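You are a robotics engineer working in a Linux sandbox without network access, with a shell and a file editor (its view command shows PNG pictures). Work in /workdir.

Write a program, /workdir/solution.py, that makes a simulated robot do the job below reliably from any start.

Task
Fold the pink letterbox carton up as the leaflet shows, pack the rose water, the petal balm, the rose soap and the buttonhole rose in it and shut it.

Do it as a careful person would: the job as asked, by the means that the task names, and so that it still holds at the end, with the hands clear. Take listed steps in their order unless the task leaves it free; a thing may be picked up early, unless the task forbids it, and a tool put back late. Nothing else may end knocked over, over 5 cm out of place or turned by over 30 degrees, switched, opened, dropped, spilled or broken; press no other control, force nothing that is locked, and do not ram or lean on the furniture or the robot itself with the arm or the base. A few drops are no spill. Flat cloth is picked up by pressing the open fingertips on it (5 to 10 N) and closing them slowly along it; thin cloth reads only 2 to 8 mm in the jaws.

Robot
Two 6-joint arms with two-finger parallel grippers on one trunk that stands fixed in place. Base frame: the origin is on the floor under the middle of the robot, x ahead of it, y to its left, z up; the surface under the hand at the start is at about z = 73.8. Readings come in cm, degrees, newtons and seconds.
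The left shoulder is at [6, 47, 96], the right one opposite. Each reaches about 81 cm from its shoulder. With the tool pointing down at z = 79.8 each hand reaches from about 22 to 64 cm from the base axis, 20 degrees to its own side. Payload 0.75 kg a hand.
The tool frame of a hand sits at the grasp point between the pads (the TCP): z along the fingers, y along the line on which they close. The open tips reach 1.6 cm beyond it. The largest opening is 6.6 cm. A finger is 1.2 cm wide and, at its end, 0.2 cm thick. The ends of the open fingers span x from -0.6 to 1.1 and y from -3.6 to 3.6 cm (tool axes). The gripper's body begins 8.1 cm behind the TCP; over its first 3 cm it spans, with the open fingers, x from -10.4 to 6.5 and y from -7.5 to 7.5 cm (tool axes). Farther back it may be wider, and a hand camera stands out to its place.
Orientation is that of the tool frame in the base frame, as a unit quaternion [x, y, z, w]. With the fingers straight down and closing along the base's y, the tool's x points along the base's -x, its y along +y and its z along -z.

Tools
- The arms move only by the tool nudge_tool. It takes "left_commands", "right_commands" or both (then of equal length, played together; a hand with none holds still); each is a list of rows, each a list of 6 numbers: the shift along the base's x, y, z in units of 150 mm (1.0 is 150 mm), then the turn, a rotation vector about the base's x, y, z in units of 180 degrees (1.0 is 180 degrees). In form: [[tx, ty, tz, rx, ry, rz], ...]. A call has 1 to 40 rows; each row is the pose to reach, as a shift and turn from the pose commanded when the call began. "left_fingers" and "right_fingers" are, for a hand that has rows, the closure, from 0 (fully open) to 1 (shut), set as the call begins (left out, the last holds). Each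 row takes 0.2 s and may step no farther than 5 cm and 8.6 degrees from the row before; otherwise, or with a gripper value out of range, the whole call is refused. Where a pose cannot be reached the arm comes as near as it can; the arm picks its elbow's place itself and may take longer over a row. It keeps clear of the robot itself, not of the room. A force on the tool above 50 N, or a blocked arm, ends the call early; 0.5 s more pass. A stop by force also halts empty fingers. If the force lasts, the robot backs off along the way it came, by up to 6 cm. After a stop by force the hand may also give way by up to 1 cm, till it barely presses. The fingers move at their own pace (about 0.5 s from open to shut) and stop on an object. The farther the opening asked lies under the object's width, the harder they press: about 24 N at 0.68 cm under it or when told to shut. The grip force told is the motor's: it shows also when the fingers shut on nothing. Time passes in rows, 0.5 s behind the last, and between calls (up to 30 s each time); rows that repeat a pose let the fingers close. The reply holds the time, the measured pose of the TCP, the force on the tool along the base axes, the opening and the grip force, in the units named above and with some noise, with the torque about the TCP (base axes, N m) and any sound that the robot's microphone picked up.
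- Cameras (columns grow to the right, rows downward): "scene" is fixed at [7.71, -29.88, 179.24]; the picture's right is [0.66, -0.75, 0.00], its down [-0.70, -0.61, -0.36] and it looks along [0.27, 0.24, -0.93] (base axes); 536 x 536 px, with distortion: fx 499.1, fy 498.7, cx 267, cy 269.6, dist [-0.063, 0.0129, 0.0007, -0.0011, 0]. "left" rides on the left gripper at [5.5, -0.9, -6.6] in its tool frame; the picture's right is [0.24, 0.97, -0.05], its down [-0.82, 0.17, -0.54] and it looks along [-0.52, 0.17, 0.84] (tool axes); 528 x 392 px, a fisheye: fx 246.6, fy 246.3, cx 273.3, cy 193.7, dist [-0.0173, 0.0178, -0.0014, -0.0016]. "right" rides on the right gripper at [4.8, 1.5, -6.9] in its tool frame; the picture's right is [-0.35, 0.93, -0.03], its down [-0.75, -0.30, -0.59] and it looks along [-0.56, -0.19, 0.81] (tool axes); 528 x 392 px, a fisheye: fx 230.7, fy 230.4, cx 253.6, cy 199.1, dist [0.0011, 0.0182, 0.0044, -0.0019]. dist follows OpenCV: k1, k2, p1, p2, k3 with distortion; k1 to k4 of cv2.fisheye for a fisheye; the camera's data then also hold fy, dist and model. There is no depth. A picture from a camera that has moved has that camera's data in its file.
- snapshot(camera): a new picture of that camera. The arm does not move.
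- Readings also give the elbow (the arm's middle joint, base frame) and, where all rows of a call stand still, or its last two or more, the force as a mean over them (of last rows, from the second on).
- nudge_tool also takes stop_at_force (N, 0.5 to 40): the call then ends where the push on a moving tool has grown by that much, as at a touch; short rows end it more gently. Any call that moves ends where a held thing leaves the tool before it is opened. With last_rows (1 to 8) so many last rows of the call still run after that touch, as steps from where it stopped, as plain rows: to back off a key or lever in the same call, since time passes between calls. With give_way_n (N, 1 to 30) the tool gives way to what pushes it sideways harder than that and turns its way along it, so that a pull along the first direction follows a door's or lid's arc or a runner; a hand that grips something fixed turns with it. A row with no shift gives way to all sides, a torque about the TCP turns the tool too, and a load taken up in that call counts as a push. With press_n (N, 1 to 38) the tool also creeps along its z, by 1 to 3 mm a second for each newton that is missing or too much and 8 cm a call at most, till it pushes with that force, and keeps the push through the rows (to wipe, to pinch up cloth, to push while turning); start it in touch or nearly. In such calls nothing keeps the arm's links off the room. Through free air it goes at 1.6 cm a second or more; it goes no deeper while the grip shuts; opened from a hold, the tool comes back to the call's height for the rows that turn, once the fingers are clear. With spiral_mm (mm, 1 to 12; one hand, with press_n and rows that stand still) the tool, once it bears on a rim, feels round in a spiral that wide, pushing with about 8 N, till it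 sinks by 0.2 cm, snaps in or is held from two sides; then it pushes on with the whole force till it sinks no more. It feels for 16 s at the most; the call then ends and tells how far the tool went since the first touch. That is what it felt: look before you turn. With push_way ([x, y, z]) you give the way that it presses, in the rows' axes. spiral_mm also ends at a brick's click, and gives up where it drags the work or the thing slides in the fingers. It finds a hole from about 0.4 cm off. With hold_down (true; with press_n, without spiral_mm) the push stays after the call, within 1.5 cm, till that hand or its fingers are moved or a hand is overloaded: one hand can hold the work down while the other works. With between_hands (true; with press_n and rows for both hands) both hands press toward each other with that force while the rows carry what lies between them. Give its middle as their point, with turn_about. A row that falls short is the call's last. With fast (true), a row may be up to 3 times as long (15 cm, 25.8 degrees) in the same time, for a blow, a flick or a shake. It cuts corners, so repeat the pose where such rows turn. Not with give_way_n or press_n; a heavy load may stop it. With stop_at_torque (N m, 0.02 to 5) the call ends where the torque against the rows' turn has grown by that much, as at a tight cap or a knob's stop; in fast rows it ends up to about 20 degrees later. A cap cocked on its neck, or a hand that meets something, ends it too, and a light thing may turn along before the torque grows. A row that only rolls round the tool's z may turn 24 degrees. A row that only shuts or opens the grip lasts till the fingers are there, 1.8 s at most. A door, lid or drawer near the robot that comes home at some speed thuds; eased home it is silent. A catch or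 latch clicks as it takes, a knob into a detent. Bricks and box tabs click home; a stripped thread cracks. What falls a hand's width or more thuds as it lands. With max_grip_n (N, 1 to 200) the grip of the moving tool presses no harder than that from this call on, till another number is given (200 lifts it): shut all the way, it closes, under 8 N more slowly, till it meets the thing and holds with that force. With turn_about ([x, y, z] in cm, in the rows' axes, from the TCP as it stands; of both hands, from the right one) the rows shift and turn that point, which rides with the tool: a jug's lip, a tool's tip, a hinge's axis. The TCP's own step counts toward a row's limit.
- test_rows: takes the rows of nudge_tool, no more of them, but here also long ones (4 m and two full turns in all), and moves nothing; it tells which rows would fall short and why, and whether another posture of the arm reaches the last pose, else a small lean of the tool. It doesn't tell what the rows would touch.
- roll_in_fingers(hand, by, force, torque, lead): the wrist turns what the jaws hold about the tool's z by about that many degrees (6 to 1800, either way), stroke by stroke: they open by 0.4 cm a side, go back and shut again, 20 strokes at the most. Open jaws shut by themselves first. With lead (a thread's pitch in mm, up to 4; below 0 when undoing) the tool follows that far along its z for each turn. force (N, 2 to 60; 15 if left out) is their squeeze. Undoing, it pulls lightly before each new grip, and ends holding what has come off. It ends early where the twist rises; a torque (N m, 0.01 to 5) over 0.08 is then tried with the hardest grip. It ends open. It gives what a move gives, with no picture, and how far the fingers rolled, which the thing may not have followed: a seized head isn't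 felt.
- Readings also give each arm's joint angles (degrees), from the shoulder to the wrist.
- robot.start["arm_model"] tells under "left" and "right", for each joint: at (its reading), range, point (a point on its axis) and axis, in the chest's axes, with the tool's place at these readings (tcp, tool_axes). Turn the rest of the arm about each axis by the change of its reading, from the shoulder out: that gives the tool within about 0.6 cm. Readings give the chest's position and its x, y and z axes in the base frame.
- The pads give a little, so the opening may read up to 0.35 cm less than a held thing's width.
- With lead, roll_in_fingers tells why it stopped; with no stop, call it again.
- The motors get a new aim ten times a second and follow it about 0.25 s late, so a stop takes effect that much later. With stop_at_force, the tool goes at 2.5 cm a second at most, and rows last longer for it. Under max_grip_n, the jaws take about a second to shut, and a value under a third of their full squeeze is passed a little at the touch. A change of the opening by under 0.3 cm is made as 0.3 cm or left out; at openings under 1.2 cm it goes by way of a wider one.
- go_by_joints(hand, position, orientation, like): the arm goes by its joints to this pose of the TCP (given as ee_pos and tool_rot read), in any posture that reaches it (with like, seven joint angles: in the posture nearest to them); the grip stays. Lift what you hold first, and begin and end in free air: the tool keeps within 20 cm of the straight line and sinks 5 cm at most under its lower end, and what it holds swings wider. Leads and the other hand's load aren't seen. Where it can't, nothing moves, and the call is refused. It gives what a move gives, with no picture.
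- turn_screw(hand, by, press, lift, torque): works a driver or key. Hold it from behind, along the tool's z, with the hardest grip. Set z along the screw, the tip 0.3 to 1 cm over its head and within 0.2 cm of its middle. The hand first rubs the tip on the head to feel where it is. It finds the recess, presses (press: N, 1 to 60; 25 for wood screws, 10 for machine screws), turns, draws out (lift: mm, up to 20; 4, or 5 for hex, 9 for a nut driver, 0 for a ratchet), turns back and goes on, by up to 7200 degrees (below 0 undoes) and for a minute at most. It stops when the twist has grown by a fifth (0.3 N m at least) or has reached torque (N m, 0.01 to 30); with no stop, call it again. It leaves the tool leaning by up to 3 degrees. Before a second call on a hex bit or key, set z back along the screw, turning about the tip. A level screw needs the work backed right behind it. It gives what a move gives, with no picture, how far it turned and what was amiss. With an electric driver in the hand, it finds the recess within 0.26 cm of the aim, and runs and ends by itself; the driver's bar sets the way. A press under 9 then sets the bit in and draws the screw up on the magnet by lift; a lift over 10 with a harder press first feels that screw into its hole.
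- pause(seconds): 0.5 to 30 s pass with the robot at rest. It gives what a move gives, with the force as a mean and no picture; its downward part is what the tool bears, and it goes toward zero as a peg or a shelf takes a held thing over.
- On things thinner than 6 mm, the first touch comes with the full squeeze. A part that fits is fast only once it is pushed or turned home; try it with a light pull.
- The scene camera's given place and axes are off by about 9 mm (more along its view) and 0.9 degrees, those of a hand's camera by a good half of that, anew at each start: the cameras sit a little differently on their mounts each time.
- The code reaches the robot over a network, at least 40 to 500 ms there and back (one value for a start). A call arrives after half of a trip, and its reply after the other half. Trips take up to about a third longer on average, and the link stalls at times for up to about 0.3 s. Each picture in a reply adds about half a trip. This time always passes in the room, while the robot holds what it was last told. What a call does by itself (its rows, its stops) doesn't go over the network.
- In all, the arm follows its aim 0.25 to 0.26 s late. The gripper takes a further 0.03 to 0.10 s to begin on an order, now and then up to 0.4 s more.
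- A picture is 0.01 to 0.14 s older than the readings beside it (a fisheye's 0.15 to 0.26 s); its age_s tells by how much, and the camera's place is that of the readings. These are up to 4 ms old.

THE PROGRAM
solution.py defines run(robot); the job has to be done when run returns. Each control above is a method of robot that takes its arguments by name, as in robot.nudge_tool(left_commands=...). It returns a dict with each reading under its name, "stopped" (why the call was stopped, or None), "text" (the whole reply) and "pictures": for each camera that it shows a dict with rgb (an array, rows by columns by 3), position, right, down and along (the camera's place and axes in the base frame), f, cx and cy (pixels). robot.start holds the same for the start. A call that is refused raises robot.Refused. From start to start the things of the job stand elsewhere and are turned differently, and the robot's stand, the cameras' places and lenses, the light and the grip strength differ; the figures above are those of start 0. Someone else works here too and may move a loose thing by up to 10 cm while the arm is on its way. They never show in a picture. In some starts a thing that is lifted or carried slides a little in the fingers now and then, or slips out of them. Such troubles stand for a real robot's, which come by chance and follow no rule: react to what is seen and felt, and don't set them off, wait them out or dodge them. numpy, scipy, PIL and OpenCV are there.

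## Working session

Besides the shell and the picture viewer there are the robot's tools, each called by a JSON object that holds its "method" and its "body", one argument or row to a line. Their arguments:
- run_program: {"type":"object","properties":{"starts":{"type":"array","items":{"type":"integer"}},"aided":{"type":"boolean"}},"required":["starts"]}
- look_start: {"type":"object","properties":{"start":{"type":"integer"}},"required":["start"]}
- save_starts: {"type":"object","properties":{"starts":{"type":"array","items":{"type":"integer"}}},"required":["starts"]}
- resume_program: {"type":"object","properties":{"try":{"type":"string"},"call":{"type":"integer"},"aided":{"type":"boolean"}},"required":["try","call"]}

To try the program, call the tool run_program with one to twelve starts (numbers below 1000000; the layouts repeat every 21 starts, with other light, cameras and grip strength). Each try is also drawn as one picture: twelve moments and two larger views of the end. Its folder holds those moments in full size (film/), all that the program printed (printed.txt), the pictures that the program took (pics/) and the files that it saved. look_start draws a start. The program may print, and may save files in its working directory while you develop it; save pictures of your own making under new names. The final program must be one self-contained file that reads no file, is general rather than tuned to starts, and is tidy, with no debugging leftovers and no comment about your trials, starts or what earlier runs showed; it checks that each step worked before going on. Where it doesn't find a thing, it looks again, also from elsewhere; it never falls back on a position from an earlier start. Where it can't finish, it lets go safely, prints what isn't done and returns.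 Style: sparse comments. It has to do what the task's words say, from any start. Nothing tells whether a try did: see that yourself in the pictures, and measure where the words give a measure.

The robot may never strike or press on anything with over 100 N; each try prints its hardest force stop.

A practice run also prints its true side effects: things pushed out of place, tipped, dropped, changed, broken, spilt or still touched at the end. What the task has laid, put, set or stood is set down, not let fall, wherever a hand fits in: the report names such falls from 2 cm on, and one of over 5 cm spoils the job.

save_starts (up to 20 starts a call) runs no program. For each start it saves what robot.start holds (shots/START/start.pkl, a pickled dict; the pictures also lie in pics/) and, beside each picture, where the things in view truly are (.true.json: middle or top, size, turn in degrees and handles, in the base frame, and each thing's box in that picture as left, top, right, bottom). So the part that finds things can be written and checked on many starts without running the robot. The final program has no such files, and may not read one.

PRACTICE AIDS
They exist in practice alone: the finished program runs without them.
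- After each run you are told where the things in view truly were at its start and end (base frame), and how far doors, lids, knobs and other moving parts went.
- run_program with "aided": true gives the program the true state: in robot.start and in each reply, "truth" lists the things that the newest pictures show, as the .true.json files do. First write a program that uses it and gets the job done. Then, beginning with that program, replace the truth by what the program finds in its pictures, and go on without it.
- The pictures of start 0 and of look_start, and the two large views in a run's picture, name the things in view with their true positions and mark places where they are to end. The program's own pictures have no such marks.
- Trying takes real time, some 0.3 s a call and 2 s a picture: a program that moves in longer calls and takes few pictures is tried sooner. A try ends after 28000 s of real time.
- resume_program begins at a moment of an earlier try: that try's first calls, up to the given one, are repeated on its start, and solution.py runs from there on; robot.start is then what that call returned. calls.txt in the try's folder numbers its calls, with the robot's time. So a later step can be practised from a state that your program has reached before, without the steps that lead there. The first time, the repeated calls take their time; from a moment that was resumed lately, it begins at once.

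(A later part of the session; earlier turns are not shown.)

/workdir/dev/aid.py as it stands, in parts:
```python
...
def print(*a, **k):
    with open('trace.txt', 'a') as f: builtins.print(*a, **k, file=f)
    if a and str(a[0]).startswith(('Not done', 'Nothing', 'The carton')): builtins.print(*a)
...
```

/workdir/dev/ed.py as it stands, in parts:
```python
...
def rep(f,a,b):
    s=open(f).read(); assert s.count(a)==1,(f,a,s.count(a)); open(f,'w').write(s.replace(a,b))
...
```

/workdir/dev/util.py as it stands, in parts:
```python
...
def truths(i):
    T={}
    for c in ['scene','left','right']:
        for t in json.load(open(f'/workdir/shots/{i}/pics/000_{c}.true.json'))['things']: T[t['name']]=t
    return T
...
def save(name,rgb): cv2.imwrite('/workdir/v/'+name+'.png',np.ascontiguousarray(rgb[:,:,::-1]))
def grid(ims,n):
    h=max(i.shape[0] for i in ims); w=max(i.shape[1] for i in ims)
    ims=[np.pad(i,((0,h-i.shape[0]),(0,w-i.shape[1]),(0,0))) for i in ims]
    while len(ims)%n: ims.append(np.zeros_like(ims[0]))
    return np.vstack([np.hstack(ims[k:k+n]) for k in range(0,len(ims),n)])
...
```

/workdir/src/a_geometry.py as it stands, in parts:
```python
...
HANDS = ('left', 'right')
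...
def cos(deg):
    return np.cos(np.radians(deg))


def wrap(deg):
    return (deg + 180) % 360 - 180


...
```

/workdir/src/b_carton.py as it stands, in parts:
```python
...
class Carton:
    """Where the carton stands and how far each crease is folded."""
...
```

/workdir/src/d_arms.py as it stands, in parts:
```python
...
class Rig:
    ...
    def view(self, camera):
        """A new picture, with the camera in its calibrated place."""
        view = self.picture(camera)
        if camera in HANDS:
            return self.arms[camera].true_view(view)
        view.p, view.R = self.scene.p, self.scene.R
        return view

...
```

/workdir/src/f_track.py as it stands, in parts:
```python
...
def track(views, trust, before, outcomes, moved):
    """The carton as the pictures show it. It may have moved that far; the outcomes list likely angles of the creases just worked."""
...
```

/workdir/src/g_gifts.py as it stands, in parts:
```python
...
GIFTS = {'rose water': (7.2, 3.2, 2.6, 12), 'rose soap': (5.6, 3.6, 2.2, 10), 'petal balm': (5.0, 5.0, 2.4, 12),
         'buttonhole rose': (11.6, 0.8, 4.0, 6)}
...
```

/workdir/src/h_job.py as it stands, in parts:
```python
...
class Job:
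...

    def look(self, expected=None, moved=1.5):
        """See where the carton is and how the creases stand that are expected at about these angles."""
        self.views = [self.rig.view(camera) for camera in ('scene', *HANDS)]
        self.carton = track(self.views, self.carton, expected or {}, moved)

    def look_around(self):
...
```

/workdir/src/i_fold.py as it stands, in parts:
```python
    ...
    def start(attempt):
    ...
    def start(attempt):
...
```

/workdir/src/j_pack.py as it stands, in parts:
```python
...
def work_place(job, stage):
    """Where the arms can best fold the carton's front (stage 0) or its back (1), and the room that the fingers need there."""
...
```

```bash
cd /workdir && cat src/j_pack.py src/k_shut.py src/l_run.py; cat dev/aid.py dev/devtail.py dev/exp.py
```

```text
# ---------------------------------------------------------------- moving the gifts and the carton

def carry(job, name, goal, height):
    """Take a gift to a (middle, direction) and set it down there."""
    def at(middle, R, up=0.0):
        return job.fixed(*gripping(name, middle + up * UP, R))

    _, width, _, force = GIFTS[name]
    for _ in range(4):
        middle, along = job.gifts[name]
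        plan = plan_grip(name, job.gifts[name], goal, job.carton)
        if plan[0] > 400:
            raise Missed(f'the {name} is out of reach')
        hand, take, lay = job.hands[plan[1]], *plan[2:]
        hand.other.park()
        hand.travel(at(middle, take, 6), height=14, step=4, jaws=OPEN)
        job.rig.settle(hand.name, within=0.3)
        job.gifts[name] = locate_gift(name, job.rig.view(hand.name), middle, job.carton)
        twist = {BALM: 0, ROSE: wrap(job.gifts[name][1] - along)}.get(name, wrap(2 * (job.gifts[name][1] - along)) / 2)
        if np.linalg.norm(job.gifts[name][0] - middle) < 1.5 and abs(twist) < 12:
            break
    else:
        raise Missed(f'the {name} is not where it seemed')
    middle, take = job.gifts[name][0], rot(UP, twist) @ take
    hand.move(at(middle, take, 4), at(middle, take), step=1.2, jaws=width + 3)
    hand.pinch(0.85 * width - 0.3, 1.1 * width + 0.4, force)
    jaws = hand.arm.opening + 1
    try:
        hand.travel(at(goal[0], lay, height - 2), height=height)
        job.rig.settle(hand.name)
        hand.move(at(goal[0], lay))
    except Missed:
        if hand.arm.opening > jaws - 1.4:
            job.rig.go(hand.name, gripping(name, middle + 12 * UP, take))
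            hand.move(at(middle, take))
        raise
    hand.let_go(jaws, at(goal[0], lay, 9))
    job.gifts[name] = goal


def footprint(name, middle, along):
    """A gift as a row of discs: their middles and their radius."""
    length, width = GIFTS[name][:2]
    radius = max(width, 4.4 * (name == ROSE)) / 2
    return middle[:2] + np.linspace(radius - length / 2, length / 2 - radius, 5)[:, None] * [cos(along), sin(along)], radius


def clearance(areas):
    """Function that tells how far points lie from the convex hulls of some sets of points."""
    free = np.ones((260, 400), np.uint8)
    for points in areas:
        cv2.fillConvexPoly(free, cv2.convexHull(np.round(2 * points[:, 1::-1] + [200, 40]).astype(np.int32)), 0)
    distance = cv2.distanceTransform(free, cv2.DIST_L2, 5) / 2
    return lambda points: sample(distance, 2 * points[None, :, ::-1] + [200, 40]).min()


def sliding(carton, goal, n):
    return [Carton(carton.origin + (goal.origin - carton.origin) * t, carton.yaw + wrap(goal.yaw - carton.yaw) * t, carton.angles)
            for t in np.linspace(0, 1, n + 1)]


def work_place(job, stage):
    """Where the arms can best fold the carton's front (stage 0) or its back (1), and the room that the fingers need there."""
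    c = job.carton
    x = np.clip(c.origin[0], 42, 43.5 - stage)
    place = Carton((x, job.near * (4.5 + 1.3 * (x - 42)) * (1 - stage), c.origin[2]), 90 + job.near * (90 - 9 * stage), c.angles)
    boxes = [(-4, 4, -25, 0), (-18, 18, -20, 0)] if stage == 0 else [(-7, 0, 0, 39), (-15, 15, -11, 15)]
    return place, [np.array([place.at(x * job.near, y, 0) for x in box[:2] for y in box[2:]]) for box in boxes]


def room_needed(job, stage):
    place, areas = work_place(job, stage)
    return areas + [np.array([c.on(name, x, y) for x, y in PANELS[name][3]]) for c in sliding(job.carton, place, 12) for name in NAMES]


def free_spot(job, name, stage):
    """The nearest place on bare table where a gift is out of the way."""
    middle, along = job.gifts[name]
    others = [footprint(other, *lying)[0] for other, lying in job.gifts.items() if other != name]
    now, later, apart = clearance(room_needed(job, stage)), clearance(room_needed(job, 1)), clearance(others)
    known = clearance([np.vstack([*others, middle[:2], *(area[:, :2] for area in room_needed(job, 0))])])
    bare = bare_table(job.views, job.carton)
    spots = []
    for x in range(30, 66, 2):
        for y in range(-60, 61, 2):
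            for twist in {BALM: (0,), ROSE: (0, -45, 45, -90, 90)}.get(name, (0, -45, 45, 90)):
                spot = vec(x, y, job.carton.origin[2]), along + twist
                discs, radius = footprint(name, *spot)
                if now(discs) > radius + 2.2 and apart(discs) > radius + 6:
                    doubt = max(known(disc[None]) for disc in discs[::2]) + 15 * (1 - bare(discs, radius + 2))
                    spots.append((np.linalg.norm(spot[0] - middle) + abs(twist) / 20 + 0.3 * doubt ** 2 + 25 * (later(discs) < radius + 2.2), spot))
    for _, spot in sorted(spots, key=lambda spot: spot[0])[:40]:
        if plan_grip(name, job.gifts[name], spot, job.carton)[0] < 150:
            return spot
    raise Missed(f'there is no room for the {name}')


def make_room(job, stage):
    """Put the gifts aside that lie where the carton is to go."""
    def in_the_way():
        job.look_around()
        distance = clearance(room_needed(job, stage))
        return [name for name, lying in job.gifts.items() for discs, radius in [footprint(name, *lying)] if distance(discs) < radius + 1]

    job.until('make room', in_the_way, lambda name: carry(job, name, free_spot(job, name, stage), 8.5))


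def towing(job, hand, place, points, lead):
    """Waypoints on which a fingertip, pressed on one of the points, takes the carton along."""
    def option(x, y, R):
        tips = [c.at(x * job.near, y, 0.35) for c in sliding(job.carton, place, 6)]
        way = tips[-1] - tips[0] + 1e-3
        end = tips[-1] + min(lead, np.linalg.norm(way)) * unit(way)
        stops = [(tips[0] + 3 * UP, 0 * UP), (tips[0], 0 * UP), (tips[0], -8 * UP), *[(p, 4 * unit(way) - 8 * UP) for p in (*tips, end)],
                 *[(end, force * UP) for force in (-8, -6, -3, 0, 3)], (end + 1.5 * UP, 0 * UP)]
        cost = sum(strain(hand.name, *tip_at(p, R)[:2]) for p in tips) + R[2, 2] - abs(y - 6) / 50
        return cost, [job.fixed(*tip_at(p, R, 0, push)) for p, push in stops]

    leans = [frame(lean(vec(x, -SIDE[hand.name]), tilt), -X) for x in (1, -1) for tilt in (12, 24, 32, 40)]
    return min((option(*point, R) for point in points for R in leans), key=lambda option: option[0])[1]


def slide(job, stage):
    """Slide the carton to its place under a fingertip of each hand; where they slip, by many strokes."""
    place = work_place(job, stage)[0]

    def drag(attempt):
        lead = 0.2 if attempt < 3 else 3
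        fore = towing(job, job.fore, place, [(0, 2)] if stage else [(0, -6), (-8, -5), (8, -5)], lead)
        rear = towing(job, job.rear, place, [(-4, 27), (-8, 25), (-8, 17), (-6, 14)][:4 - 3 * stage], lead)
        job.rear.travel(rear[0], step=4, height=12, jaws=0)
        job.fore.travel(fore[0], step=4, height=12, jaws=0)
        job.fore.move(*fore[1:], other=rear[1:])
        job.carton = place
        job.fore.move(job.fore.here(up=8), job.tip((0, -17, 12), 10), other=[job.rear.here(up=10)], step=3)

    def there():
        return (abs(job.carton.origin - place.origin)[:2] < [0.8, 1.5]).all() and abs(wrap(job.carton.yaw - place.yaw)) < 2.5

    make_room(job, stage)
    if not there():
        job.insist('slide the carton into reach', drag, {}, there, tries=20)


def pack(job):
    def slot(layout, name):
        return job.carton.at(*layout[name][:2], 0.45), job.carton.yaw + layout[name][2]

    def unpacked():
        job.look_around()
        return [name for name in GIFTS if np.linalg.norm((job.gifts[name][0] - slot(layout, name)[0])[:2]) > 2.5]

    job.look_around()
    layout = min(arrangements(), key=lambda layout: sum(plan_grip(name, job.gifts[name], slot(layout, name), job.carton)[0] for name in GIFTS))
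    job.until('pack', unpacked, lambda name: carry(job, name, slot(layout, name), 10))


# ---------------------------------------------------------------- shutting the lid

def raise_lid(job):
    """Lift the lid by its flap, scoop the shut fingers under it and push the back wall up."""
    hand = job.rear

    def under_lid(a, r):
        return job.tip((0, 13.45 + r * cos(a), 0.4 + r * sin(a)), -48)

    def behind_wall(a, tilt, force=0):
        return job.tip(FLAT.folded({'back': a}).on('back', 0, 12.35, -0.3), -tilt, 0, -force * Y)

    def lift(attempt):
        job.fore.hold_front_wall()
        take_flap(job)
        hand.move(*[by_flap(job, 0, a, 54, x=3) for a in (25, 50, 70 + 4 * attempt)], step=1.5, rest=5)
        hand.move(by_flap(job, 0, 50, 58, x=3), by_flap(job, 0, 25, 85), step=1.5)
        hand.move(by_flap(job, 0, 22, 66), step=1.5)
        hand.let_go(3, by_flap(job, 0, 22, 66, 8))

    def scoop(attempt):
        job.fore.hold_front_wall()
        hand.travel(job.tip((0, 35, 10), -40), job.tip((0, 32, 2.5), -48), under_lid(8, 13), height=13, step=1.5, jaws=0)
        hand.move(under_lid(25, 13), under_lid(45, 12.5), under_lid(70, 10), under_lid(82, 6), job.tip((0, 15.3, 2), -48),
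                  job.tip((0, 14.6, 0.25), -45), job.tip((0, 13, 0.25), -45))
        hand.move(behind_wall(20, 45, 1), behind_wall(45, 48, 1), behind_wall(72, 55, 2), behind_wall(86, 58, 2), step=0.6, rest=10, braced=True)
        hand.move(behind_wall(60, 55), behind_wall(40, 55), job.tip((0, 17, 6), -65), step=1.2, braced=True)

    if job.angle('back', 'lid') < 14:
        job.insist('lift the lid', lift, {'back': 2, 'lid': 20, 'flap': 64}, lambda: job.angle('back', 'lid') > 11)
    if job.angle('back') < 22:
        job.insist('push the back wall up', scoop, {'back': 35, 'lid': 31}, lambda: job.angle('back') > 22)


def shut_lid(job):
    """The rear hand brings back wall and lid over with its open jaws; the fore hand tucks the flap in and presses the lid home."""
    fore, rear = job.fore, job.rear

    def at(y, z, tilt=50, down=0):
        return job.tip((0, y, z), tilt, 0, -down * UP)

    def behind(a, tilt, force=0):
        return job.tip(FLAT.folded({'back': a}).on('back', 0, 12.15, -0.3), -tilt, OPEN / 2, -force * Y)

    def on_flap(ajar, flap, force, along=3.7, off=0):
        shape = FLAT.folded({'back': 87, 'lid': 93 - ajar, 'flap': flap})
        return job.tip(shape.on('flap', 0, 28.7 + along, -0.35 - off), 50, 0, force * Y)

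    def shut(attempt):
        raise_lid(job)
        fore.release()
        fore.travel(at(-11, 4), at(-8.6, 4), step=1.5, jaws=0)
        if attempt:
            rear.travel(at(24, 8, -70), height=12)
        rear.move(*[at(16.5, 6.8, -74)] * 2, behind(48, 74), jaws=OPEN)
        rear.move(behind(70, 72, 1), behind(82, 62, 1), behind(84, 45, 1), behind(85, 32), step=0.6, braced=True)
        fore.move(at(-12, 5), at(-13, 10))
        job.look({'back': 86.5, 'lid': 70.5, 'flap': 64})
        ajar, flap = 180 - job.angle('back', 'lid'), job.angle('flap')
        if not 16 < ajar < 32:
            raise Missed('the lid does not come down')
        fore.move(on_flap(ajar, flap - 3, 0, off=1), on_flap(ajar, 80, 1), step=0.8)
        fore.move(on_flap(ajar, 95, 1.5), on_flap(23, 112, 2), other=[behind(86, 32, 1), behind(86, 31, 2)], step=0.5)
        fore.move(on_flap(18, 112, 2, 3.3), on_flap(13, 104, 2, 2.5), other=[behind(86, 26, 2), behind(87, 21, 2)], step=0.4)
        fore.move(at(-9, 7, 45), at(-9, 11, 45), at(-5.5, 11, 45), at(-5.8, 5.6, 45), at(-5.8, 5.6, 45, 1.5), step=0.8, rest=3)
        rear.move(behind(70, 30), at(18, 16, -30))
        fore.move(at(-6, 8, 45), at(-13, 15, 45))

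    job.insist('shut the lid', shut, {'back': 88, 'lid': 92, 'flap': 87}, lambda: job.angle('back', 'lid') > 175 and job.angle('back') > 80)


# ---------------------------------------------------------------- the job

def fold(job):
    near, far = job.near, -job.near
    slide(job, 0)
    for s in (far, near):
        raise_side(job, s)
    for s in (near, far):
        fold_ear(job, 'front', s)
    fold_front(job)
    slide(job, 1)
    for s in (near, far):
        fold_ear(job, 'back', s)
    raise_back(job)
    for s in (near, far):
        bend_wing(job, s)
    bend_flap(job)
    for s in (far, near):
        crease_wing(job, s)


def run(robot):
    rig = Rig(robot)
    try:
        job = Job(rig, calibrate(rig))
    except Failed as why:
        print(f'Nothing is done: {why}.')
        return
    steps = {'folding the carton': fold, 'packing the gifts': pack, 'shutting the lid': shut_lid}
    for k, step in enumerate(steps.values()):
        try:
            step(job)
        except (Failed, Missed) as why:
            job.back_off()
            print(f'Not done: {", ".join(list(steps)[k:])} ({why}).')
            return
    print('The carton is folded, packed and shut.')
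DEV['lenient'] = True
import builtins
def print(*a, **k):
    with open('trace.txt', 'a') as f: builtins.print(*a, **k, file=f)
    if a and str(a[0]).startswith(('Not done', 'Nothing', 'The carton')): builtins.print(*a)
def _packview(v): return dict(v.__dict__, rgb=v.rgb.astype(np.uint8))
def _cs(c): return (c.origin, c.yaw, c.angles)
def _fresh(): return [TN[k] for k, t in DEV['T'].items() if k in TN and t['n'] > DEV['n'] - 3]
def _keep(kind, views, **kw):
    pickle.dump(dict(kind=kind, n=DEV['n'], views=[_packview(v) for v in views], what=DEV.get('what'), arms={h: (a.pose, a.opening, a.q) for h, a in DEV_JOB[0].rig.arms.items()}, **kw), open('looks.pkl', 'ab'))
DEV_JOB = [None]
def true_gift(name, table):
    t = DEV['T'][name]; p = vec(*t['centre']) + DEV['ref'][0]; p[2] = table
    a = t['yaw'] - 90 * (name == ROSE); hint = DEV_JOB[0].gifts.get(name, (0, 0))[1]
    return p, a + 180 * (name == ROSE and cos(a - hint) < 0)
def _aided(): return 'carton' in DEV['T']
USE = {'track': False, 'gifts': False}
_track = globals().get('track'); _find_gifts = globals().get('find_gifts'); _locate_gift = globals().get('locate_gift')
def track(views, carton, expected, *a, **k):
    t = true_carton(carton) if _aided() else None
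    c = _track(views, carton, expected, *a, **k) if USE['track'] else t
    _keep('track', views, prior=_cs(carton), expected=expected, truth=t and _cs(t), fresh=_fresh(), found=_cs(c))
    err = ''
    if t and c is not t:
        d = t.local(c.origin)[:2]
        err = ' ERR' + (f' {d.round(2)} {wrap(c.yaw - t.yaw):.1f}' if np.linalg.norm(d) > .25 or abs(wrap(c.yaw - t.yaw)) > 1.2 else '') + ''.join(f' {n}={c.angles[n]:.0f}/{t.angles[n]:.0f}' for n in _fresh() if abs(c.angles[n] - t.angles[n]) > (4 if n in expected else 10))
    print(f"{DEV['last']['time_s']:.0f}s {DEV.get('what', '')[:14]}", tr(*expected) if t else f"[{DEV['n']}] " + ' '.join(f'{n}={c.angles[n]:.0f}' for n in expected), err * (len(err) > 4))
    return c
def find_gifts(views, carton, *a, **k):
    t = {n: true_gift(n, carton.origin[2]) for n in GIFTS} if _aided() else None
    g = _find_gifts(views, carton, *a, **k) if USE['gifts'] else t
    _keep('gifts', [], truth=t, found=g, raw={n: DEV['T'].get(n) for n in GIFTS})
    if t and g is not t:
        for n in t:
            if n not in g or np.linalg.norm((g[n][0] - t[n][0])[:2]) > 1.5: print('  GIFT ERR', n, g.get(n), t[n])
    return g
def locate_gift(name, view, middle, carton, *a, **k):
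    t = true_gift(name, carton.origin[2]) if _aided() else None
    _keep('close', [view], name=name, prior=middle, truth=t, carton=_cs(carton), raw=DEV['T'].get(name))
    g = _locate_gift(name, view, middle, carton, *a, **k) if USE['gifts'] else t
    print(f"  [{DEV['n']}] {name[-5:]} at {g[0][:2].round(1)} {g[1]:.0f}", f'err {(g[0] - t[0])[:2].round(1)} {wrap(g[1] - t[1]):.0f}' if t and g is not t else '')
    return g
if 'bare_table' not in globals():
    def bare_table(views, carton): return lambda discs, r: float(discs[:, 0].max() + r < 60)
_init = Job.__init__
def _devinit(self, *a):
    _init(self, *a); DEV_JOB[0] = self
    if _aided(): true_carton(self.carton)
    if 'calfit' in DEV: print('cal', len(DEV['calfit'][1]), np.sort(DEV['calfit'][1])[-3:].round(1), DEV.get('ref'))
    save_state('cal')
Job.__init__ = _devinit
def save_state(name):
    job = DEV_JOB[0]; DEV.pop('cal', None); out, globals()['print'] = print, lambda *a, **k: None
    job.rig.scene.rgb = None
    checkpoint(f"{DEV['n']}", job.rig, job.carton, {k: v for k, v in job.__dict__.items() if k not in ('rig', 'carton', 'hands', 'fore', 'rear', 'views')}, {h: x.holds for h, x in job.hands.items()})
    globals()['print'] = out
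def load_state(robot, run, call):
    d, (rig, carton, rest, holds) = unpack(pickle.load(open(f'/workdir/runs/{run}/ck_{call}.pkl', 'rb')))
    DEV.update(d); rig.robot = robot
    if robot is not None: _note(robot.start)
    job = Job.__new__(Job); _init(job, rig, carton); job.__dict__.update(rest); DEV_JOB[0] = job
    for h, x in holds.items(): job.hands[h].holds = x
    return job
_insist, _until = Job.insist, Job.until
def _devinsist(self, what, *a, **k):
    DEV['what'] = what; _insist(self, what, *a, **k); save_state(what); DEV['what'] = ''
def _devuntil(self, what, *a, **k):
    DEV['what'] = what; _until(self, what, *a, **k); save_state(what); DEV['what'] = ''
Job.insist, Job.until = _devinsist, _devuntil
full_run = run
def resume(robot):
    """Find the checkpoint that belongs to the resumed moment."""
    for f in sorted(glob.glob('/workdir/runs/*/ck_*.pkl'), reverse=True):
        last = pickle.load(open(f, 'rb'))[0].get('last', {})
        if abs(last.get('time_s', -99) - robot.start['time_s']) < 8 and all(np.linalg.norm(vec(*last[k]) - robot.start[k]) < 0.15 for k in ('left_ee_pos', 'right_ee_pos')):
            print('resumed', f)
            return load_state(robot, f.split('/')[3], f.split('ck_')[1][:-4])
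    raise SystemExit('no checkpoint')
def skip(job, *whats):
    inner = Job.insist
    Job.insist = lambda self, what, *a, **k: None if what in whats else inner(self, what, *a, **k)
import pickle, os, time, glob
np.set_printoptions(precision=2, suppress=True, linewidth=170)
DEV = {'n': 0, 'T': {}}
_call = Rig.call
def _note(r):
    for t in r.get('truth', []) or []:
        DEV['T'][t['name'].replace('pink letterbox carton', '').strip() or 'carton'] = dict(t, n=DEV['n'])
def _devcall(self, name, **kw):
    r = _call(self, name, **kw)
    DEV['n'] += 1; _note(r)
    if 'left_ee_pos' in r: DEV['last'] = {k: v for k, v in r.items() if k not in ('truth', 'pictures')}
    if 'left_ee_pos' in r: pickle.dump((DEV['n'], name, DEV['last'], {h: (a.sent, a.aim, a.pose) for h, a in self.arms.items()}, {k: v for k, v in DEV['T'].items() if v['n'] == DEV['n']}), open('log.pkl', 'ab'))
    extra = {k: r[k] for k in r if not k.endswith(('ee_pos','tool_rot','ft_force','moment','opening','finger_force','joint angles','elbow',"tool's z of",'chest position','chest axes')) and 'mean' not in k and k not in ('stopped', 'text', 'time_s', 'truth', 'pictures', 'taken', 'stops so far')}
    extra.update({k: r[k] for k in r if 'short' in k})
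    if extra: print('  !!', DEV['n'], str(extra)[:150])
    if r['stopped'] and 'limit' in r['stopped'] and not DEV.get('lenient'): print('STOP', tr()); raise SystemExit
    return r
Rig.call = _devcall
TN = {'front wall': 'front', 'wall top': 'top', 'inner wall': 'inner', 'back wall': 'back', 'lid': 'lid', 'lid flap': 'flap'}
for _w, _s in (('right', '+'), ('left', '-')):
    TN.update({_w + ' side': 'side' + _s, _w + ' front ear': 'front ear' + _s, _w + ' back ear': 'back ear' + _s, _w + ' lid wing': 'wing' + _s})
def true_angles():
    T = DEV['T']; ang = {TN[k]: t['now'] for k, t in T.items() if k in TN}
    n = max(t['n'] for k, t in T.items() if k in TN); fresh = {TN[k]: t for k, t in T.items() if k in TN and t['n'] == n}
    if not ('back' in fresh and 'lid' in fresh):
        ct = T['carton']; c = Carton(vec(*ct['centre']) - HALF * UP, ct['yaw'])
        pts = [(y, c.local(vec(*fresh[k]['pivot']))[1:]) for k, y in (('lid', 0), ('flap', 15.25), ('wing+', 7.6), ('wing-', 7.6)) if k in fresh]
        def miss(x):
            r = [(x[i] - ang[k]) * (1 if k in fresh else 0.004) for i, k in enumerate(('back', 'lid'))]
            for y, p in pts: r += [8.15 + 5.3 * cos(x[0]) + y * cos(x.sum()) - p[0], HALF + 5.3 * sin(x[0]) + y * sin(x.sum()) - p[1]]
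            return r
        ang['back'], ang['lid'] = least_squares(miss, [ang['back'], ang['lid'] + 5]).x
        T['back wall']['now'], T['lid']['now'] = ang['back'], ang['lid']
    return ang
def tr(*names):
    T = DEV['T']
    if 'carton' not in T: return ''
    true_angles(); c = T['carton']; old = DEV.setdefault('shown', {}); out = []
    for k, t in sorted(T.items()):
        if k in TN and (abs(t['now'] - old.get(k, 0)) > 1.5 or TN[k] in names or names == ('all',)):
            old[k] = t['now']; out.append(f"{TN[k].replace('front ear', 'fe').replace('back ear', 'be')}={t['now']:.0f}")
    return f"[{DEV['n']}] c{c['centre'][0]},{c['centre'][1]} y{c['yaw']:.0f} " + (f"tilt{c['tilt']} " if c['tilt'] else '') + ' '.join(out)
def checkpoint(name, *state):
    rig = state[0]; robot, rig.robot = rig.robot, None
    def pack(o):
        if isinstance(o, dict): return {k: pack(v) for k, v in o.items()}
        if isinstance(o, (list, tuple)): return type(o)(pack(v) for v in o)
        if type(o).__name__ in globals() and hasattr(o, '__dict__'): return {'__cls': type(o).__name__, **pack(o.__dict__)}
        return o
    pickle.dump(pack((DEV, state)), open(f'ck_{name}.pkl', 'wb')); rig.robot = robot
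    DEV.pop('cal', None)
    print('CHECKPOINT', name, 'call', DEV['n'])
def unpack(o):
    if isinstance(o, dict):
        d = {k: unpack(v) for k, v in o.items() if k != '__cls'}
        if '__cls' not in o: return d
        c = globals()[o['__cls']]; x = c.__new__(c); x.__dict__.update(d); return x
    if isinstance(o, (list, tuple)): return type(o)(unpack(v) for v in o)
    return o
def restore(robot, run, name):
    d, state = unpack(pickle.load(open(glob.glob(f'/workdir/runs/{run:03d}_*/ck_{name}.pkl')[0], 'rb')))
    DEV.update(d); state[0].robot = robot
    for a in state[0].arms.values(): a.__dict__.setdefault('sag', vec(0, 1.45, 0.4, 0, 0, 0))
    if robot is not None: DEV.pop('cal', None); _note(robot.start)
    return state
def st(rig, c, h, *names):
    a = rig.arms[h]
    print(f"{h[0]} tip{c.local(a.tip()).round(1)} e{((a.pose[0] - a.aim[0]) @ c.R).round(1)} F{(vec(*DEV['last'][h + '_ft_force']) @ c.R).round(0)} o{a.opening}", tr(*names))
def true_carton(c0=None):
    """Truth, moved into the calibrated frame."""
    T = DEV['T']; t = T['carton']
    def pose():
        yaw = t['yaw']; ang = true_angles(); m = Carton((*t['centre'][:2], 0), yaw, ang)
        A, B = [m.origin[:2]], [t['centre'][:2]]
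        piv = {'front': (0, -8.15), 'back': (0, 8.15), 'side+': (10.15, 0), 'side-': (-10.15, 0), 'lid': (0, 13.45), 'flap': (0, 28.7), 'top': (0, -13.5), 'inner': (0, -14.2)}
        for k, v in T.items():
            if TN.get(k) in piv and v['n'] == t['n'] and (TN[k] in ('front', 'back', 'side+', 'side-') or abs(v['pivot'][2] - t['centre'][2]) < 0.5):
                A.append(m.on(TN[k], *piv[TN[k]])[:2]); B.append(v['pivot'][:2])
        A, B = np.array(A), np.array(B); a, b = A - A.mean(0), B - B.mean(0)
        d = np.clip(np.degrees((a[:, 0] * b[:, 1] - a[:, 1] * b[:, 0]).sum() / ((a * a).sum() + 30)), -.5, .5)
        return np.r_[B.mean(0) + rot(UP, d)[:2, :2] @ a[0], 0], yaw + d
    o, yaw = pose()
    if 'ref' not in DEV: DEV['ref'] = (c0.origin - o, wrap(c0.yaw - yaw))
    return Carton(o + DEV['ref'][0], yaw + DEV['ref'][1], true_angles())
_send = Rig.send
def _devsend(self, wanted, **kw):
    for h, poses in wanted.items():
        q = np.array([joints(h, *p) for p in poses]); far = max(stretch(h, *p) for p in poses)
        jump = abs(np.diff(q, axis=0)).max() if len(q) > 1 else 0
        if far > 59.4 or q[:, 4].min() < 12 or q[:, 4].max() > 124 or abs(q[:, 5]).max() > 172 or jump > 40 or q[:, 1].max() > 69.5:
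            print(f'  LIMIT {DEV["n"] + 1} {h} reach {far:.1f} lo {q.min(0).round()} hi {q.max(0).round()}')
    why = _send(self, wanted, **kw)
    if why: print('  WHY', DEV['n'], why[:110])
    if why and 'left the' not in why and not DEV.get('lenient'): raise SystemExit
    return why
Rig.send = _devsend
class Dummy:
    """Stands in for the robot in dry runs."""
    start = {}
    def __getattr__(self, name):
        return lambda **kw: {'stopped': None}
_picture = Rig.picture
Rig.picture = lambda self, camera: self.scene if isinstance(self.robot, Dummy) else _picture(self, camera)
def run(robot):
    t = robot.start['time_s']
    if t < 1: return full_run(robot)
    job = resume(robot)
    DEV['abort'] = 1
    skip(job, 'lift the front wall')
    try: fold_front(job)
    except Failed: pass
```

```bash
cd /workdir && cat dev/evg.py dev/lib.py dev/evt.py dev/show.py dev/vz.py t.sh build.sh; ls runs | tail -30
```

```text
import sys,time
from lib import *
from multiprocessing import Pool
cv2.setNumThreads(1)
def cmp(g,t):
    out=''; bad=False
    for n in t:
        if n not in g: continue
        e=np.linalg.norm((g[n][0]-t[n][0])[:2]); a={BALM:0,ROSE:wrap(g[n][1]-t[n][1])}.get(n,wrap(2*(g[n][1]-t[n][1]))/2)
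        out+=f" {n[-4:]} {DEV['like'][n]:.2f} {e:.1f} {a:.0f}"+('!!' if e>2.5 else '')
    return out
def blind(V,t):
    """paint the gifts over"""
    W=[]
    for v in V:
        v=v.moved(np.zeros(3),np.zeros(3),v.p); m=np.zeros(v.rgb.shape[:2],np.uint8)
        for n,(p,a) in t.items():
            L=GIFTS[n][0]/2+1.5; P=np.array([p+rot(UP,a)@vec(x,y,z) for x in(-L,0,L) for y in(-3.8,3.8) for z in(0,4.5)]); u=v.project(P)
            if np.ptp(u,axis=0).max()<450: cv2.fillConvexPoly(m,cv2.convexHull(u.astype(np.int32)),1)
        v.rgb=cv2.inpaint(v.rgb.astype(np.uint8),m,3,cv2.INPAINT_TELEA).astype(np.float32); W.append(v)
    return W
def one(run):
    DEV['least']=0; out=[]; L=looks(run); G=[d for d in L if d['kind']=='gifts']
    for d in (G[:1]+G[1:][-1:] if 'o' in sys.argv[2] else []):
        V=[mkview(v) for v in d['views']]; z=d['carton'][0][2]; t0=time.time(); s=f"{run} {d['n']}"+cmp(find_gifts(V,z),d['truth'] or d['found']); dt=time.time()-t0
        find_gifts(blind(V,d['truth'] or d['found']),z); out.append(s+f" FP {np.array(list(DEV['like'].values()))} {dt:.0f}s")
    s=run
    for d in L:
        if d['kind']=='close' and 'c' in sys.argv[2]:
            p=d['prior'][:2]; s+=' |'+cmp(find_gifts([mkview(d['views'][0])],d['carton'][0][2],[d['name']],(p-13,p+13)),{d['name']:d['truth']})
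    return '\n'.join(out+[s]*(s!=run))
if __name__=='__main__':
    runs=sorted({p.split('/')[-2] for a in sys.argv[1].split(',') for p in glob.glob(f'/workdir/runs/{a}/looks.pkl')})
    with Pool(2) as p:
        for s in p.imap(one,runs): print(s)
import glob as _g
for _f in sorted(_g.glob('/workdir/src/*.py')): exec(compile(open(_f).read(),_f,'exec'))
from util import loadpic,truths,start,save,grid,lastrun,pickle,json,glob,os
def overlay(view,carton,scale=1,col=(0,255,0)):
    im=cv2.resize(view.rgb.astype(np.uint8),None,fx=scale,fy=scale,interpolation=cv2.INTER_CUBIC)
    for p in (view.project(carton.edges()[0])+0.5)*scale-0.5:
        if abs(p).max()<5000: cv2.circle(im,(int(round(p[0])),int(round(p[1]))),0 if scale==1 else 1,col,-1)
    return im
exec(open('/workdir/dev/devtail.py').read())

def log(run):
    f=open(glob.glob(f'/workdir/runs/{run:03d}_*/log.pkl')[0] if isinstance(run,int) else f'/workdir/runs/{run}/log.pkl','rb'); out=[]
    while True:
        try: out.append(pickle.load(f))
        except EOFError: return out
def looks(run,kind=None):
    f=open(f'/workdir/runs/{run}/looks.pkl','rb'); out=[]
    while True:
        try: d=pickle.load(f)
        except EOFError: return out
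        if d['kind']=='gifts': d['views']=prev['views']; d['carton']=prev['truth'] or prev['found']
        prev=d
        if kind in (None,d['kind']): out.append(d)
def mkview(d):
    v=View.__new__(View); v.__dict__.update(d); v.rgb=v.rgb.astype(np.float32); return v
def crop(view,carton,im,half=98,scale=2):
    u,v=(view.project(carton.at(0,5,0))*scale).astype(int); h=half*scale
    im=np.pad(im,((h,h),(h,h),(0,0))); return im[v:v+2*h,u:u+2*h]
import sys,time
from lib import *
from multiprocessing import Pool
cv2.setNumThreads(1)
def one(a):
    run,d=a
    t=Carton(*d['truth']); V=[mkview(v) for v in d['views']]; prior=Carton(*d['prior']); exp=dict(d['expected'])
    if 'stand' in d['what']: exp={k:(91 if 'side' in k else -30 if 'front' in k else -38) for k in exp}
    if 'front ear' in d['what']: exp['side'+list(exp)[0][-1]]=85
    if 'lock' in d['what']: prior=prior.folded({k:v for k,v in exp.items() if k[-1] in '+-'}); exp={k:v for k,v in exp.items() if k[-1] not in '+-'}
    t0=time.time(); c=track(V,[1]+[.4 if d['arms'][h][0][0][2]<prior.origin[2]+5.5 else 1 for h in HANDS],prior,[exp]+[{'front':51,'top':52,'inner':50}]*('lock' in d['what'])+[{'back':50,'lid':52,'flap':45}]*(exp.get('lid')==92),12 if 'slide' in d['what'] else 2); dt=time.time()-t0
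    e=t.local(c.origin)[:2]; S=[Sight(v) for v in V]
    bad=''.join(f' {n}={c.angles[n]:.0f}/{t.angles[n]:.0f}' for n in d['fresh'] if abs(c.angles[n]-t.angles[n])>(4 if n in exp else 8) and n not in('top','inner') and n in exp)
    cu=[x.angles['top']+x.angles['inner'] for x in (c,t)]
    if abs(cu[0]-cu[1])>5: bad+=f' curl={cu[0]:.0f}/{cu[1]:.0f}'
    dy=wrap(c.yaw-t.yaw)
    return (bool(bad) or np.linalg.norm(e)>.3 or abs(dy)>1.2),f"{run} {d['n']} {d['what'][:12]} {e.round(2)} {dy:.1f}{bad} s={[round(s.support(c)) for s in S]}/{[round(s.support(t)) for s in S]}",[*e,dy,dt]
if __name__=='__main__':
    runs=sorted({p.split('/')[-2] for a in sys.argv[1].split(',') for p in glob.glob(f'/workdir/runs/{a}/looks.pkl')}); pat=sys.argv[2] if len(sys.argv)>2 else '.'
    E=[]
    with Pool(2) as p:
        for run in runs:
            J=[(run,dict(d,what=d['what'] or '')) for d in looks(run,'track') if d['truth'] and re.search(pat,f"{d['n']} {d['what']}")]
            for flag,s,e in p.imap(one,J):
                E.append(e)
                if flag or len(sys.argv)>3: print(s)
    E=np.array(E); print(len(E),'rms',np.sqrt((E**2).mean(0)),'median',np.median(abs(E),0))
import sys
from lib import *
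run,a,b=sys.argv[1],int(sys.argv[2]),int(sys.argv[3]); hands=sys.argv[4:] or ['left']
T={}
for n,name,last,arms,t in log(run):
    T.update(t)
    if a<=n<=b:
        ct=T['carton']; ref=pickle.load(open(sorted(glob.glob(f"/workdir/runs/{run}/ck_*.pkl") or glob.glob(f"/workdir/runs/077_{run.split('_')[1]}/ck_*.pkl"))[0],'rb'))[0]['ref']
        c=Carton(vec(*ct['centre'][:2],0)+ref[0],ct['yaw'])
        s=f'{n} {name[:5]}'
        for h in hands:
            sent,aim,pose=arms[h]
            z=pose[1][:,2]@c.R
            s+=f" | {h[0]} tip{c.local(pose[0]+pose[1]@TIP).round(1)} e{((pose[0]-aim[0])@c.R).round(1)} tilt{np.degrees(np.arcsin(z[1])):.0f} F{(vec(*last[h+'_ft_force'])@c.R).round(0)} o{last[h+'_opening']} g{last[h+'_finger_force']}"
        print(s, f"t{ct['tilt']}", ' '.join(f"{TN[k]}={v['now']:.0f}" for k,v in t.items() if TN.get(k) in os.environ.get('K','front top inner').split()), (last['stopped'] or '')[:0]+('STOP' if last['stopped'] else ''))
import sys
from lib import *
ims=[]
for a in sys.argv[1:]:
    run,n,k=a.split(':'); d=[d for d in looks(run,'track') if d['n']==int(n)][0]; v=mkview(d['views'][int(k)]); c=Carton(*(d['truth'] if not os.environ.get('F') else d['found']))
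    s=1.5 if v.fisheye else 3
    im=cv2.resize((255*(v.rgb/255)**.7).astype(np.uint8),None,fx=s,fy=s,interpolation=cv2.INTER_CUBIC)
    for p in (v.project(Sight(v).edges(c)[0])+.5)*s-.5:
        if abs(p).max()<5000: cv2.circle(im,(int(round(p[0])),int(round(p[1]))),1,(0,255,0),-1)
    ims.append(im[:,100:688] if v.fisheye else crop(v,c,im,98,3))
save('l',grid(ims,min(3,len(ims))))
#!/bin/bash
# t.sh RUN [grep pattern]
for d in /workdir/runs/$1*; do echo "== $(basename $d)"; grep -vE "WHY|left hand\): the force" $d/trace.txt | grep -E "${2:-.}" | cut -c1-${3:-150}; done
#!/bin/bash
cd /workdir; cat src/*.py dev/devtail.py dev/aid.py dev/exp.py > solution.py; python3 -m py_compile solution.py
062_start14
063_start14
064_start14
065_start14
066_start14
067_start14
068_start14
069_start14
070_start14
071_start14
072_start14
073_start14
074_start0
074_start1
074_start8
075_start0
075_start1
075_start11
075_start13
075_start4
075_start6
076_start6
077_start0
077_start1
077_start11
077_start13
077_start4
077_start6
078_start1
079_start1
```

```bash
cd /workdir/dev && cat vg.py util.py; ls ../shots/0 ../shots/0/pics; cat ../shots/0/pics/*scene.true.json | head -c 1500
```

```text
from lib import *
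rows={n:[] for n in GIFTS}
for i in range(21):
    T=truths(i); v=View(start(i)['pictures']['scene'])
    for n in GIFTS:
        im=np.zeros((84,84,3),np.uint8)
        if n in T:
            u=v.project(vec(*T[n]['centre'])); s=np.linspace(-1,1,84)*(34 if n==ROSE else 24)
            im=sample(v.rgb,np.stack(np.meshgrid(u[0]+s,u[1]+s),-1)).astype(np.uint8)
        rows[n].append(im)
save('l',np.vstack([np.hstack(r) for r in rows.values()]))
print({k:v for k,v in truths(0)[ROSE].items()})
for i in range(21): print(i,View(start(i)['pictures']['scene']).p.round(),[(T[n].get('tilt'),round(T[n]['centre'][2]-T['pink letterbox carton']['centre'][2]+.14,1)) for T in [truths(i)] for n in GIFTS if n in T],end='; ')
import numpy as np, cv2, json, pickle, glob, os
from scipy.spatial.transform import Rotation as Rot
np.set_printoptions(precision=2, suppress=True, linewidth=170)
def loadpic(path):
    d=json.load(open(path[:-4]+'.json'))
    for k in('position','right','down','along','dist'): d[k]=np.array(d[k],float)
    d['rgb']=cv2.imread(path)[:,:,::-1].copy()
    return d
def proj(pic,P):
    R=np.array([pic['right'],pic['down'],pic['along']])
    c=(P-pic['position'])@R.T
    d=pic['dist']
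    if pic['model']=='fisheye':
        r=np.hypot(c[...,0],c[...,1])+1e-9; t=np.arctan2(r,c[...,2]); t2=t*t
        s=t*(1+t2*(d[0]+t2*(d[1]+t2*(d[2]+t2*d[3]))))/r
        x,y=c[...,0]*s,c[...,1]*s
    else:
        a,b=c[...,0]/c[...,2],c[...,1]/c[...,2]; r2=a*a+b*b
        k=1+r2*(d[0]+r2*(d[1]+r2*d[4]))
        x=a*k+2*d[2]*a*b+d[3]*(r2+2*a*a); y=b*k+d[2]*(r2+2*b*b)+2*d[3]*a*b
    return np.stack([pic['f']*x+pic['cx'],pic['fy']*y+pic['cy']],-1)
def truths(i):
    T={}
    for c in ['scene','left','right']:
        for t in json.load(open(f'/workdir/shots/{i}/pics/000_{c}.true.json'))['things']: T[t['name']]=t
    return T
def start(i): return pickle.load(open(f'/workdir/shots/{i}/start.pkl','rb'))
def save(name,rgb): cv2.imwrite('/workdir/v/'+name+'.png',np.ascontiguousarray(rgb[:,:,::-1]))
def grid(ims,n):
    h=max(i.shape[0] for i in ims); w=max(i.shape[1] for i in ims)
    ims=[np.pad(i,((0,h-i.shape[0]),(0,w-i.shape[1]),(0,0))) for i in ims]
    while len(ims)%n: ims.append(np.zeros_like(ims[0]))
    return np.vstack([np.hstack(ims[k:k+n]) for k in range(0,len(ims),n)])
def lastrun(k=-1): return sorted(glob.glob('/workdir/runs/*'),key=lambda s:int(os.path.basename(s).split('_')[0]))[k]
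../shots/0:
pics
start.pkl

../shots/0/pics:
000_left.json
000_left.png
000_left.true.json
000_right.json
000_right.png
000_right.true.json
000_scene.json
000_scene.png
000_scene.true.json
{"time_s": 0.0, "things": [{"name": "pink letterbox carton", "centre": [32.7, -0.8, 73.9], "size": [20.3, 16.3, 0.3], "yaw": 143.0, "tilt": 0, "foot_top_z": [73.8, 74.1], "box": [191, 238, 295, 323]}, {"name": "rose water", "centre": [26.4, -57.4, 75.0], "size": [7.5, 3.3, 2.4], "yaw": -42.0, "tilt": 0, "foot_top_z": [73.8, 76.2], "box": [427, 471, 456, 492]}, {"name": "pink letterbox carton inside", "top": [32.6, -0.9, 74.1], "size": [17.6, 12.6], "yaw": 143.0}, {"name": "petal balm", "centre": [57.7, 19.9, 75.0], "size": [4.7, 4.7, 2.3], "yaw": 92.0, "tilt": 0, "foot_top_z": [73.8, 76.1], "box": [238, 144, 258, 164]}, {"name": "rose soap", "centre": [45.4, 25.6, 74.9], "size": [5.4, 3.5, 2.1], "yaw": -136.0, "tilt": 0, "foot_top_z": [73.8, 75.9], "box": [188, 161, 203, 184]}, {"name": "buttonhole rose", "centre": [46.5, -42.0, 76.5], "size": [4.0, 11.8, 4.2], "yaw": -131.0, "tilt": 22, "foot_top_z": [72.4, 80.7], "box": [404, 342, 462, 364]}, {"name": "pink letterbox carton left back ear", "centre": [36.5, -17.1, 73.9], "handles": [[34.3, -18.3, 73.9]], "moves": "turns", "axis": [-0.8, 0.6, 0.0], "pivot": [38.3, -14.8, 73.9], "now": 0.0, "shut_open": [90.0, 0.0], "box": [296, 299, 321, 329]}, {"name": "pink letterbox carton left lid wing", "centre": [29.3, -25.0, 73.9], "handles": [[29.8, -27.0, 73.9]], "moves": "turns", "axis": [-0.6, -0.8, 0.0], "pivot": [27.8, -23.5, 73.9], "now": 0.0, "shut_open": [90.0, 0.0], "box": [298, 331, 333, 397]}, {"name": "pink letterbox carto
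```

```bash
cd /workdir && cat > /tmp/e.py <<'EOF'
import sys; sys.path.insert(0,'/workdir/dev')
from ed import *
rep('src/h_job.py','''    def look(self, expected=None, moved=1.5):
        """See where the carton is and how the creases stand that are expected at about these angles."""
        self.views = [self.rig.view(camera) for camera in ('scene', *HANDS)]
        self.carton = track(self.views, self.carton, expected or {}, moved)
''','''    def look(self, *outcomes, moved=2):
        """See where the carton is and how the creases stand that are expected at about these angles."""
        self.views = [self.rig.view(camera) for camera in ('scene', *HANDS)]
        trust = [1] + [0.4 if hand.holds else 1 for hand in self.hands.values()]
        self.carton = track(self.views, trust, self.carton, outcomes or [{}], moved)
''')
EOF
cat dev/ed.py; python3 /tmp/e.py; cd dev; python3 - <<'EOF'
from lib import *
class J: pass
for i in range(21):
    t=truths(i)['pink letterbox carton']; j=J(); j.carton=Carton(t['centre'],t['yaw']); j.near=1 if cos(t['yaw'])<0 else -1
    p=work_place(j,0)[0]; print(i,t['centre'][:2],t['yaw'],(p.origin-j.carton.origin)[:2].round(),round(wrap(p.yaw-t['yaw'])), [ (n[-4:],truths(i)[n]['centre'][:2]) for n in GIFTS if n in truths(i)])
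EOF
```

```text
import os; os.chdir('/workdir')
def rep(f,a,b):
    s=open(f).read(); assert s.count(a)==1,(f,a,s.count(a)); open(f,'w').write(s.replace(a,b))
def between(f,a,b,new):
    s=open(f).read(); i=s.index(a); j=s.index(b,i); open(f,'w').write(s[:i]+new+s[j:])
0 [32.7, -0.8] 143.0 [9. 5.] 37 [('ater', [26.4, -57.4]), ('soap', [45.4, 25.6]), ('balm', [57.7, 19.9]), ('rose', [46.5, -42.0])]
1 [42.7, 27.4] 154.0 [  0. -22.] 26 [('ater', [31.5, 52.7]), ('soap', [39.7, 62.1]), ('balm', [36.4, -21.4]), ('rose', [59.8, -15.8])]
2 [42.8, 0.6] 142.0 [0. 5.] 38 [('ater', [31.5, 31.8]), ('soap', [26.9, -43.3]), ('balm', [44.8, 26.7]), ('rose', [43.1, -35.9])]
3 [36.4, -15.2] 149.0 [ 6. 20.] 31 [('ater', [44.1, 21.2]), ('soap', [23.6, -54.5]), ('balm', [32.8, 20.6]), ('rose', [48.1, -55.6])]
4 [46.2, 5.0] 179.0 [-3.  1.] 1 [('ater', [35.2, 42.7]), ('soap', [38.8, -44.6]), ('balm', [41.8, 27.6]), ('rose', [50.9, -31.4])]
5 [46.7, 16.4] -176.0 [ -3. -10.] -4 [('ater', [43.8, 45.6]), ('soap', [34.4, 42.5]), ('balm', [42.4, -26.8]), ('rose', [68.0, -11.1])]
6 [43.1, -16.2] -5.0 [ 0. 10.] 5 [('ater', [67.7, 18.5]), ('soap', [33.7, 18.3]), ('balm', [27.4, -35.7]), ('rose', [40.9, -50.9])]
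7 [40.9, -14.8] -11.0 [ 1. 10.] 11 [('ater', [56.4, 27.9]), ('soap', [31.5, -52.2]), ('balm', [33.7, 30.3]), ('rose', [54.8, -52.4])]
8 [44.7, -16.4] 42.0 [-1. 10.] -42 [('ater', [30.3, -37.9]), ('soap', [54.5, 38.4]), ('balm', [71.2, 18.6]), ('rose', [41.5, -48.6])]
9 [42.8, -3.1] 163.0 [0. 9.] 17 [('ater', [53.7, 34.4]), ('soap', [30.5, 31.4]), ('balm', [45.5, -41.1]), ('rose', [58.3, -35.6])]
10 [43.3, -1.1] 153.0 [0. 7.] 27 [('ater', [41.2, 27.4]), ('soap', [62.8, 21.4]), ('balm', [29.0, -39.1]), ('rose', [50.7, -40.7])]
11 [48.3, 3.3] 172.0 [-5.  3.] 8 [('ater', [35.0, -34.6]), ('soap', [44.8, 36.8]), ('balm', [73.7, 35.0]), ('rose', [56.3, -36.1])]
12 [41.9, 7.8] 175.0 [ 0. -3.] 5 [('ater', [33.0, -41.8]), ('soap', [33.0, 40.1]), ('balm', [43.8, 39.6]), ('rose', [54.4, -24.3])]
13 [41.9, 3.8] -169.0 [0. 1.] -11 [('ater', [43.1, -36.2]), ('soap', [26.5, 28.4]), ('balm', [59.1, 27.6]), ('rose', [57.6, -31.2])]
14 [42.5, 0.4] -178.0 [0. 5.] -2 [('ater', [43.6, 39.8]), ('soap', [39.6, -45.1]), ('balm', [62.7, 25.8]), ('rose', [39.2, -37.1])]
15 [41.9, -0.3] -159.0 [0. 5.] -21 [('ater', [38.0, 29.8]), ('soap', [61.5, -33.2]), ('balm', [35.1, 39.8]), ('rose', [48.0, -44.7])]
16 [42.0, 2.1] 180.0 [0. 2.] 0 [('ater', [38.4, -44.6]), ('soap', [64.8, 32.3]), ('balm', [34.3, 27.0]), ('rose', [55.3, -29.5])]
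17 [41.4, -0.9] 161.0 [1. 5.] 19 [('ater', [65.5, 27.5]), ('soap', [29.9, -48.7]), ('balm', [44.8, 22.6]), ('rose', [54.7, -30.8])]
18 [43.1, 5.2] 168.0 [0. 1.] 12 [('ater', [54.3, 25.4]), ('soap', [41.2, -40.8]), ('balm', [46.7, 34.1]), ('rose', [53.7, -44.0])]
19 [43.4, 4.3] -179.0 [0. 2.] -1 [('ater', [39.2, 34.5]), ('soap', [37.3, -31.0]), ('balm', [51.4, 27.3]), ('rose', [49.1, -33.3])]
20 [47.3, 12.8] 165.0 [-4. -6.] 15 [('ater', [49.1, -46.4]), ('soap', [33.9, 29.5]), ('balm', [41.4, 43.8]), ('rose', [57.3, -35.6])]
```

{"method": "save_starts", "body": {
  "starts": [21,22,27,32,42,43]
}}

```text
shots/21: start.pkl, pics/000_scene.true.json, pics/000_right.true.json, pics/000_left.true.json
shots/22: start.pkl, pics/000_scene.true.json, pics/000_right.true.json, pics/000_left.true.json
shots/27: start.pkl, pics/000_scene.true.json, pics/000_right.true.json, pics/000_left.true.json
shots/32: start.pkl, pics/000_scene.true.json, pics/000_right.true.json, pics/000_left.true.json
shots/42: start.pkl, pics/000_scene.true.json, pics/000_right.true.json, pics/000_left.true.json
shots/43: start.pkl, pics/000_scene.true.json, pics/000_right.true.json, pics/000_left.true.json
```

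```bash
cd /workdir/dev; python3 - <<'EOF'
from lib import *
for i in (0,21,42,1,22,43,6,27,11,32):
    T=truths(i); t=T['pink letterbox carton']
    print(i,t['centre'],t['yaw'],t['size'], [ (n[-4:],T[n]['centre'][:2],T[n]['yaw'],T[n]['size'][0]) for n in GIFTS if n in T])
save('l',grid([start(i)['pictures']['scene']['rgb'] for i in (0,21,42,1,22,43)],3))
EOF
```

```text
0 [32.7, -0.8, 73.9] 143.0 [20.3, 16.3, 0.3] [('ater', [26.4, -57.4], -42.0, 7.5), ('soap', [45.4, 25.6], -136.0, 5.4), ('balm', [57.7, 19.9], 92.0, 4.7), ('rose', [46.5, -42.0], -131.0, 4.0)]
21 [32.7, -0.8, 73.9] 143.0 [20.3, 16.3, 0.3] [('ater', [26.4, -57.4], -42.0, 7.5), ('soap', [45.4, 25.6], -136.0, 5.4), ('balm', [57.7, 19.9], 92.0, 4.7), ('rose', [46.5, -42.0], -131.0, 4.0)]
42 [32.7, -0.8, 73.9] 143.0 [20.3, 16.3, 0.3] [('ater', [26.4, -57.4], -42.0, 7.5), ('soap', [45.4, 25.6], -136.0, 5.4), ('balm', [57.7, 19.9], 92.0, 4.7), ('rose', [46.5, -42.0], -131.0, 4.0)]
1 [42.7, 27.4, 74.7] 154.0 [20.3, 16.3, 0.3] [('ater', [31.5, 52.7], 176.0, 7.6), ('soap', [39.7, 62.1], -145.0, 5.2), ('balm', [36.4, -21.4], 84.0, 5.3), ('rose', [59.8, -15.8], -38.0, 3.9)]
22 [42.7, 27.4, 74.7] 154.0 [20.3, 16.3, 0.3] [('ater', [31.5, 52.7], 176.0, 7.6), ('soap', [39.7, 62.1], -145.0, 5.2), ('balm', [36.4, -21.4], 84.0, 5.3), ('rose', [59.8, -15.8], -38.0, 3.9)]
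43 [42.6, 27.4, 74.7] 154.0 [20.3, 16.3, 0.3] [('ater', [31.5, 52.7], 176.0, 7.6), ('soap', [39.6, 62.1], -145.0, 5.2), ('balm', [36.4, -21.3], 84.0, 5.3), ('rose', [59.8, -15.8], -38.0, 3.9)]
6 [43.1, -16.2, 75.0] -5.0 [20.3, 16.3, 0.3] [('ater', [67.7, 18.5], 51.0, 7.6), ('soap', [33.7, 18.3], -154.0, 6.0), ('balm', [27.4, -35.7], -78.0, 4.8), ('rose', [40.9, -50.9], -90.0, 3.9)]
27 [43.1, -16.2, 75.0] -5.0 [20.3, 16.3, 0.3] [('ater', [67.7, 18.5], 51.0, 7.6), ('soap', [33.7, 18.3], -154.0, 6.0), ('balm', [27.4, -35.7], -78.0, 4.8), ('rose', [40.9, -50.9], -90.0, 3.9)]
11 [48.3, 3.3, 73.9] 172.0 [20.3, 16.3, 0.3] [('ater', [35.0, -34.6], -162.0, 6.8), ('soap', [44.8, 36.8], 4.0, 5.3), ('balm', [73.7, 35.0], -141.0, 5.3), ('rose', [56.3, -36.1], 105.0, 3.7)]
32 [48.3, 3.3, 73.9] 172.0 [20.3, 16.3, 0.3] [('ater', [35.0, -34.6], -162.0, 6.8), ('soap', [44.8, 36.8], 4.0, 5.3), ('balm', [73.7, 35.0], -141.0, 5.3), ('rose', [56.3, -36.1], 105.0, 3.7)]
```

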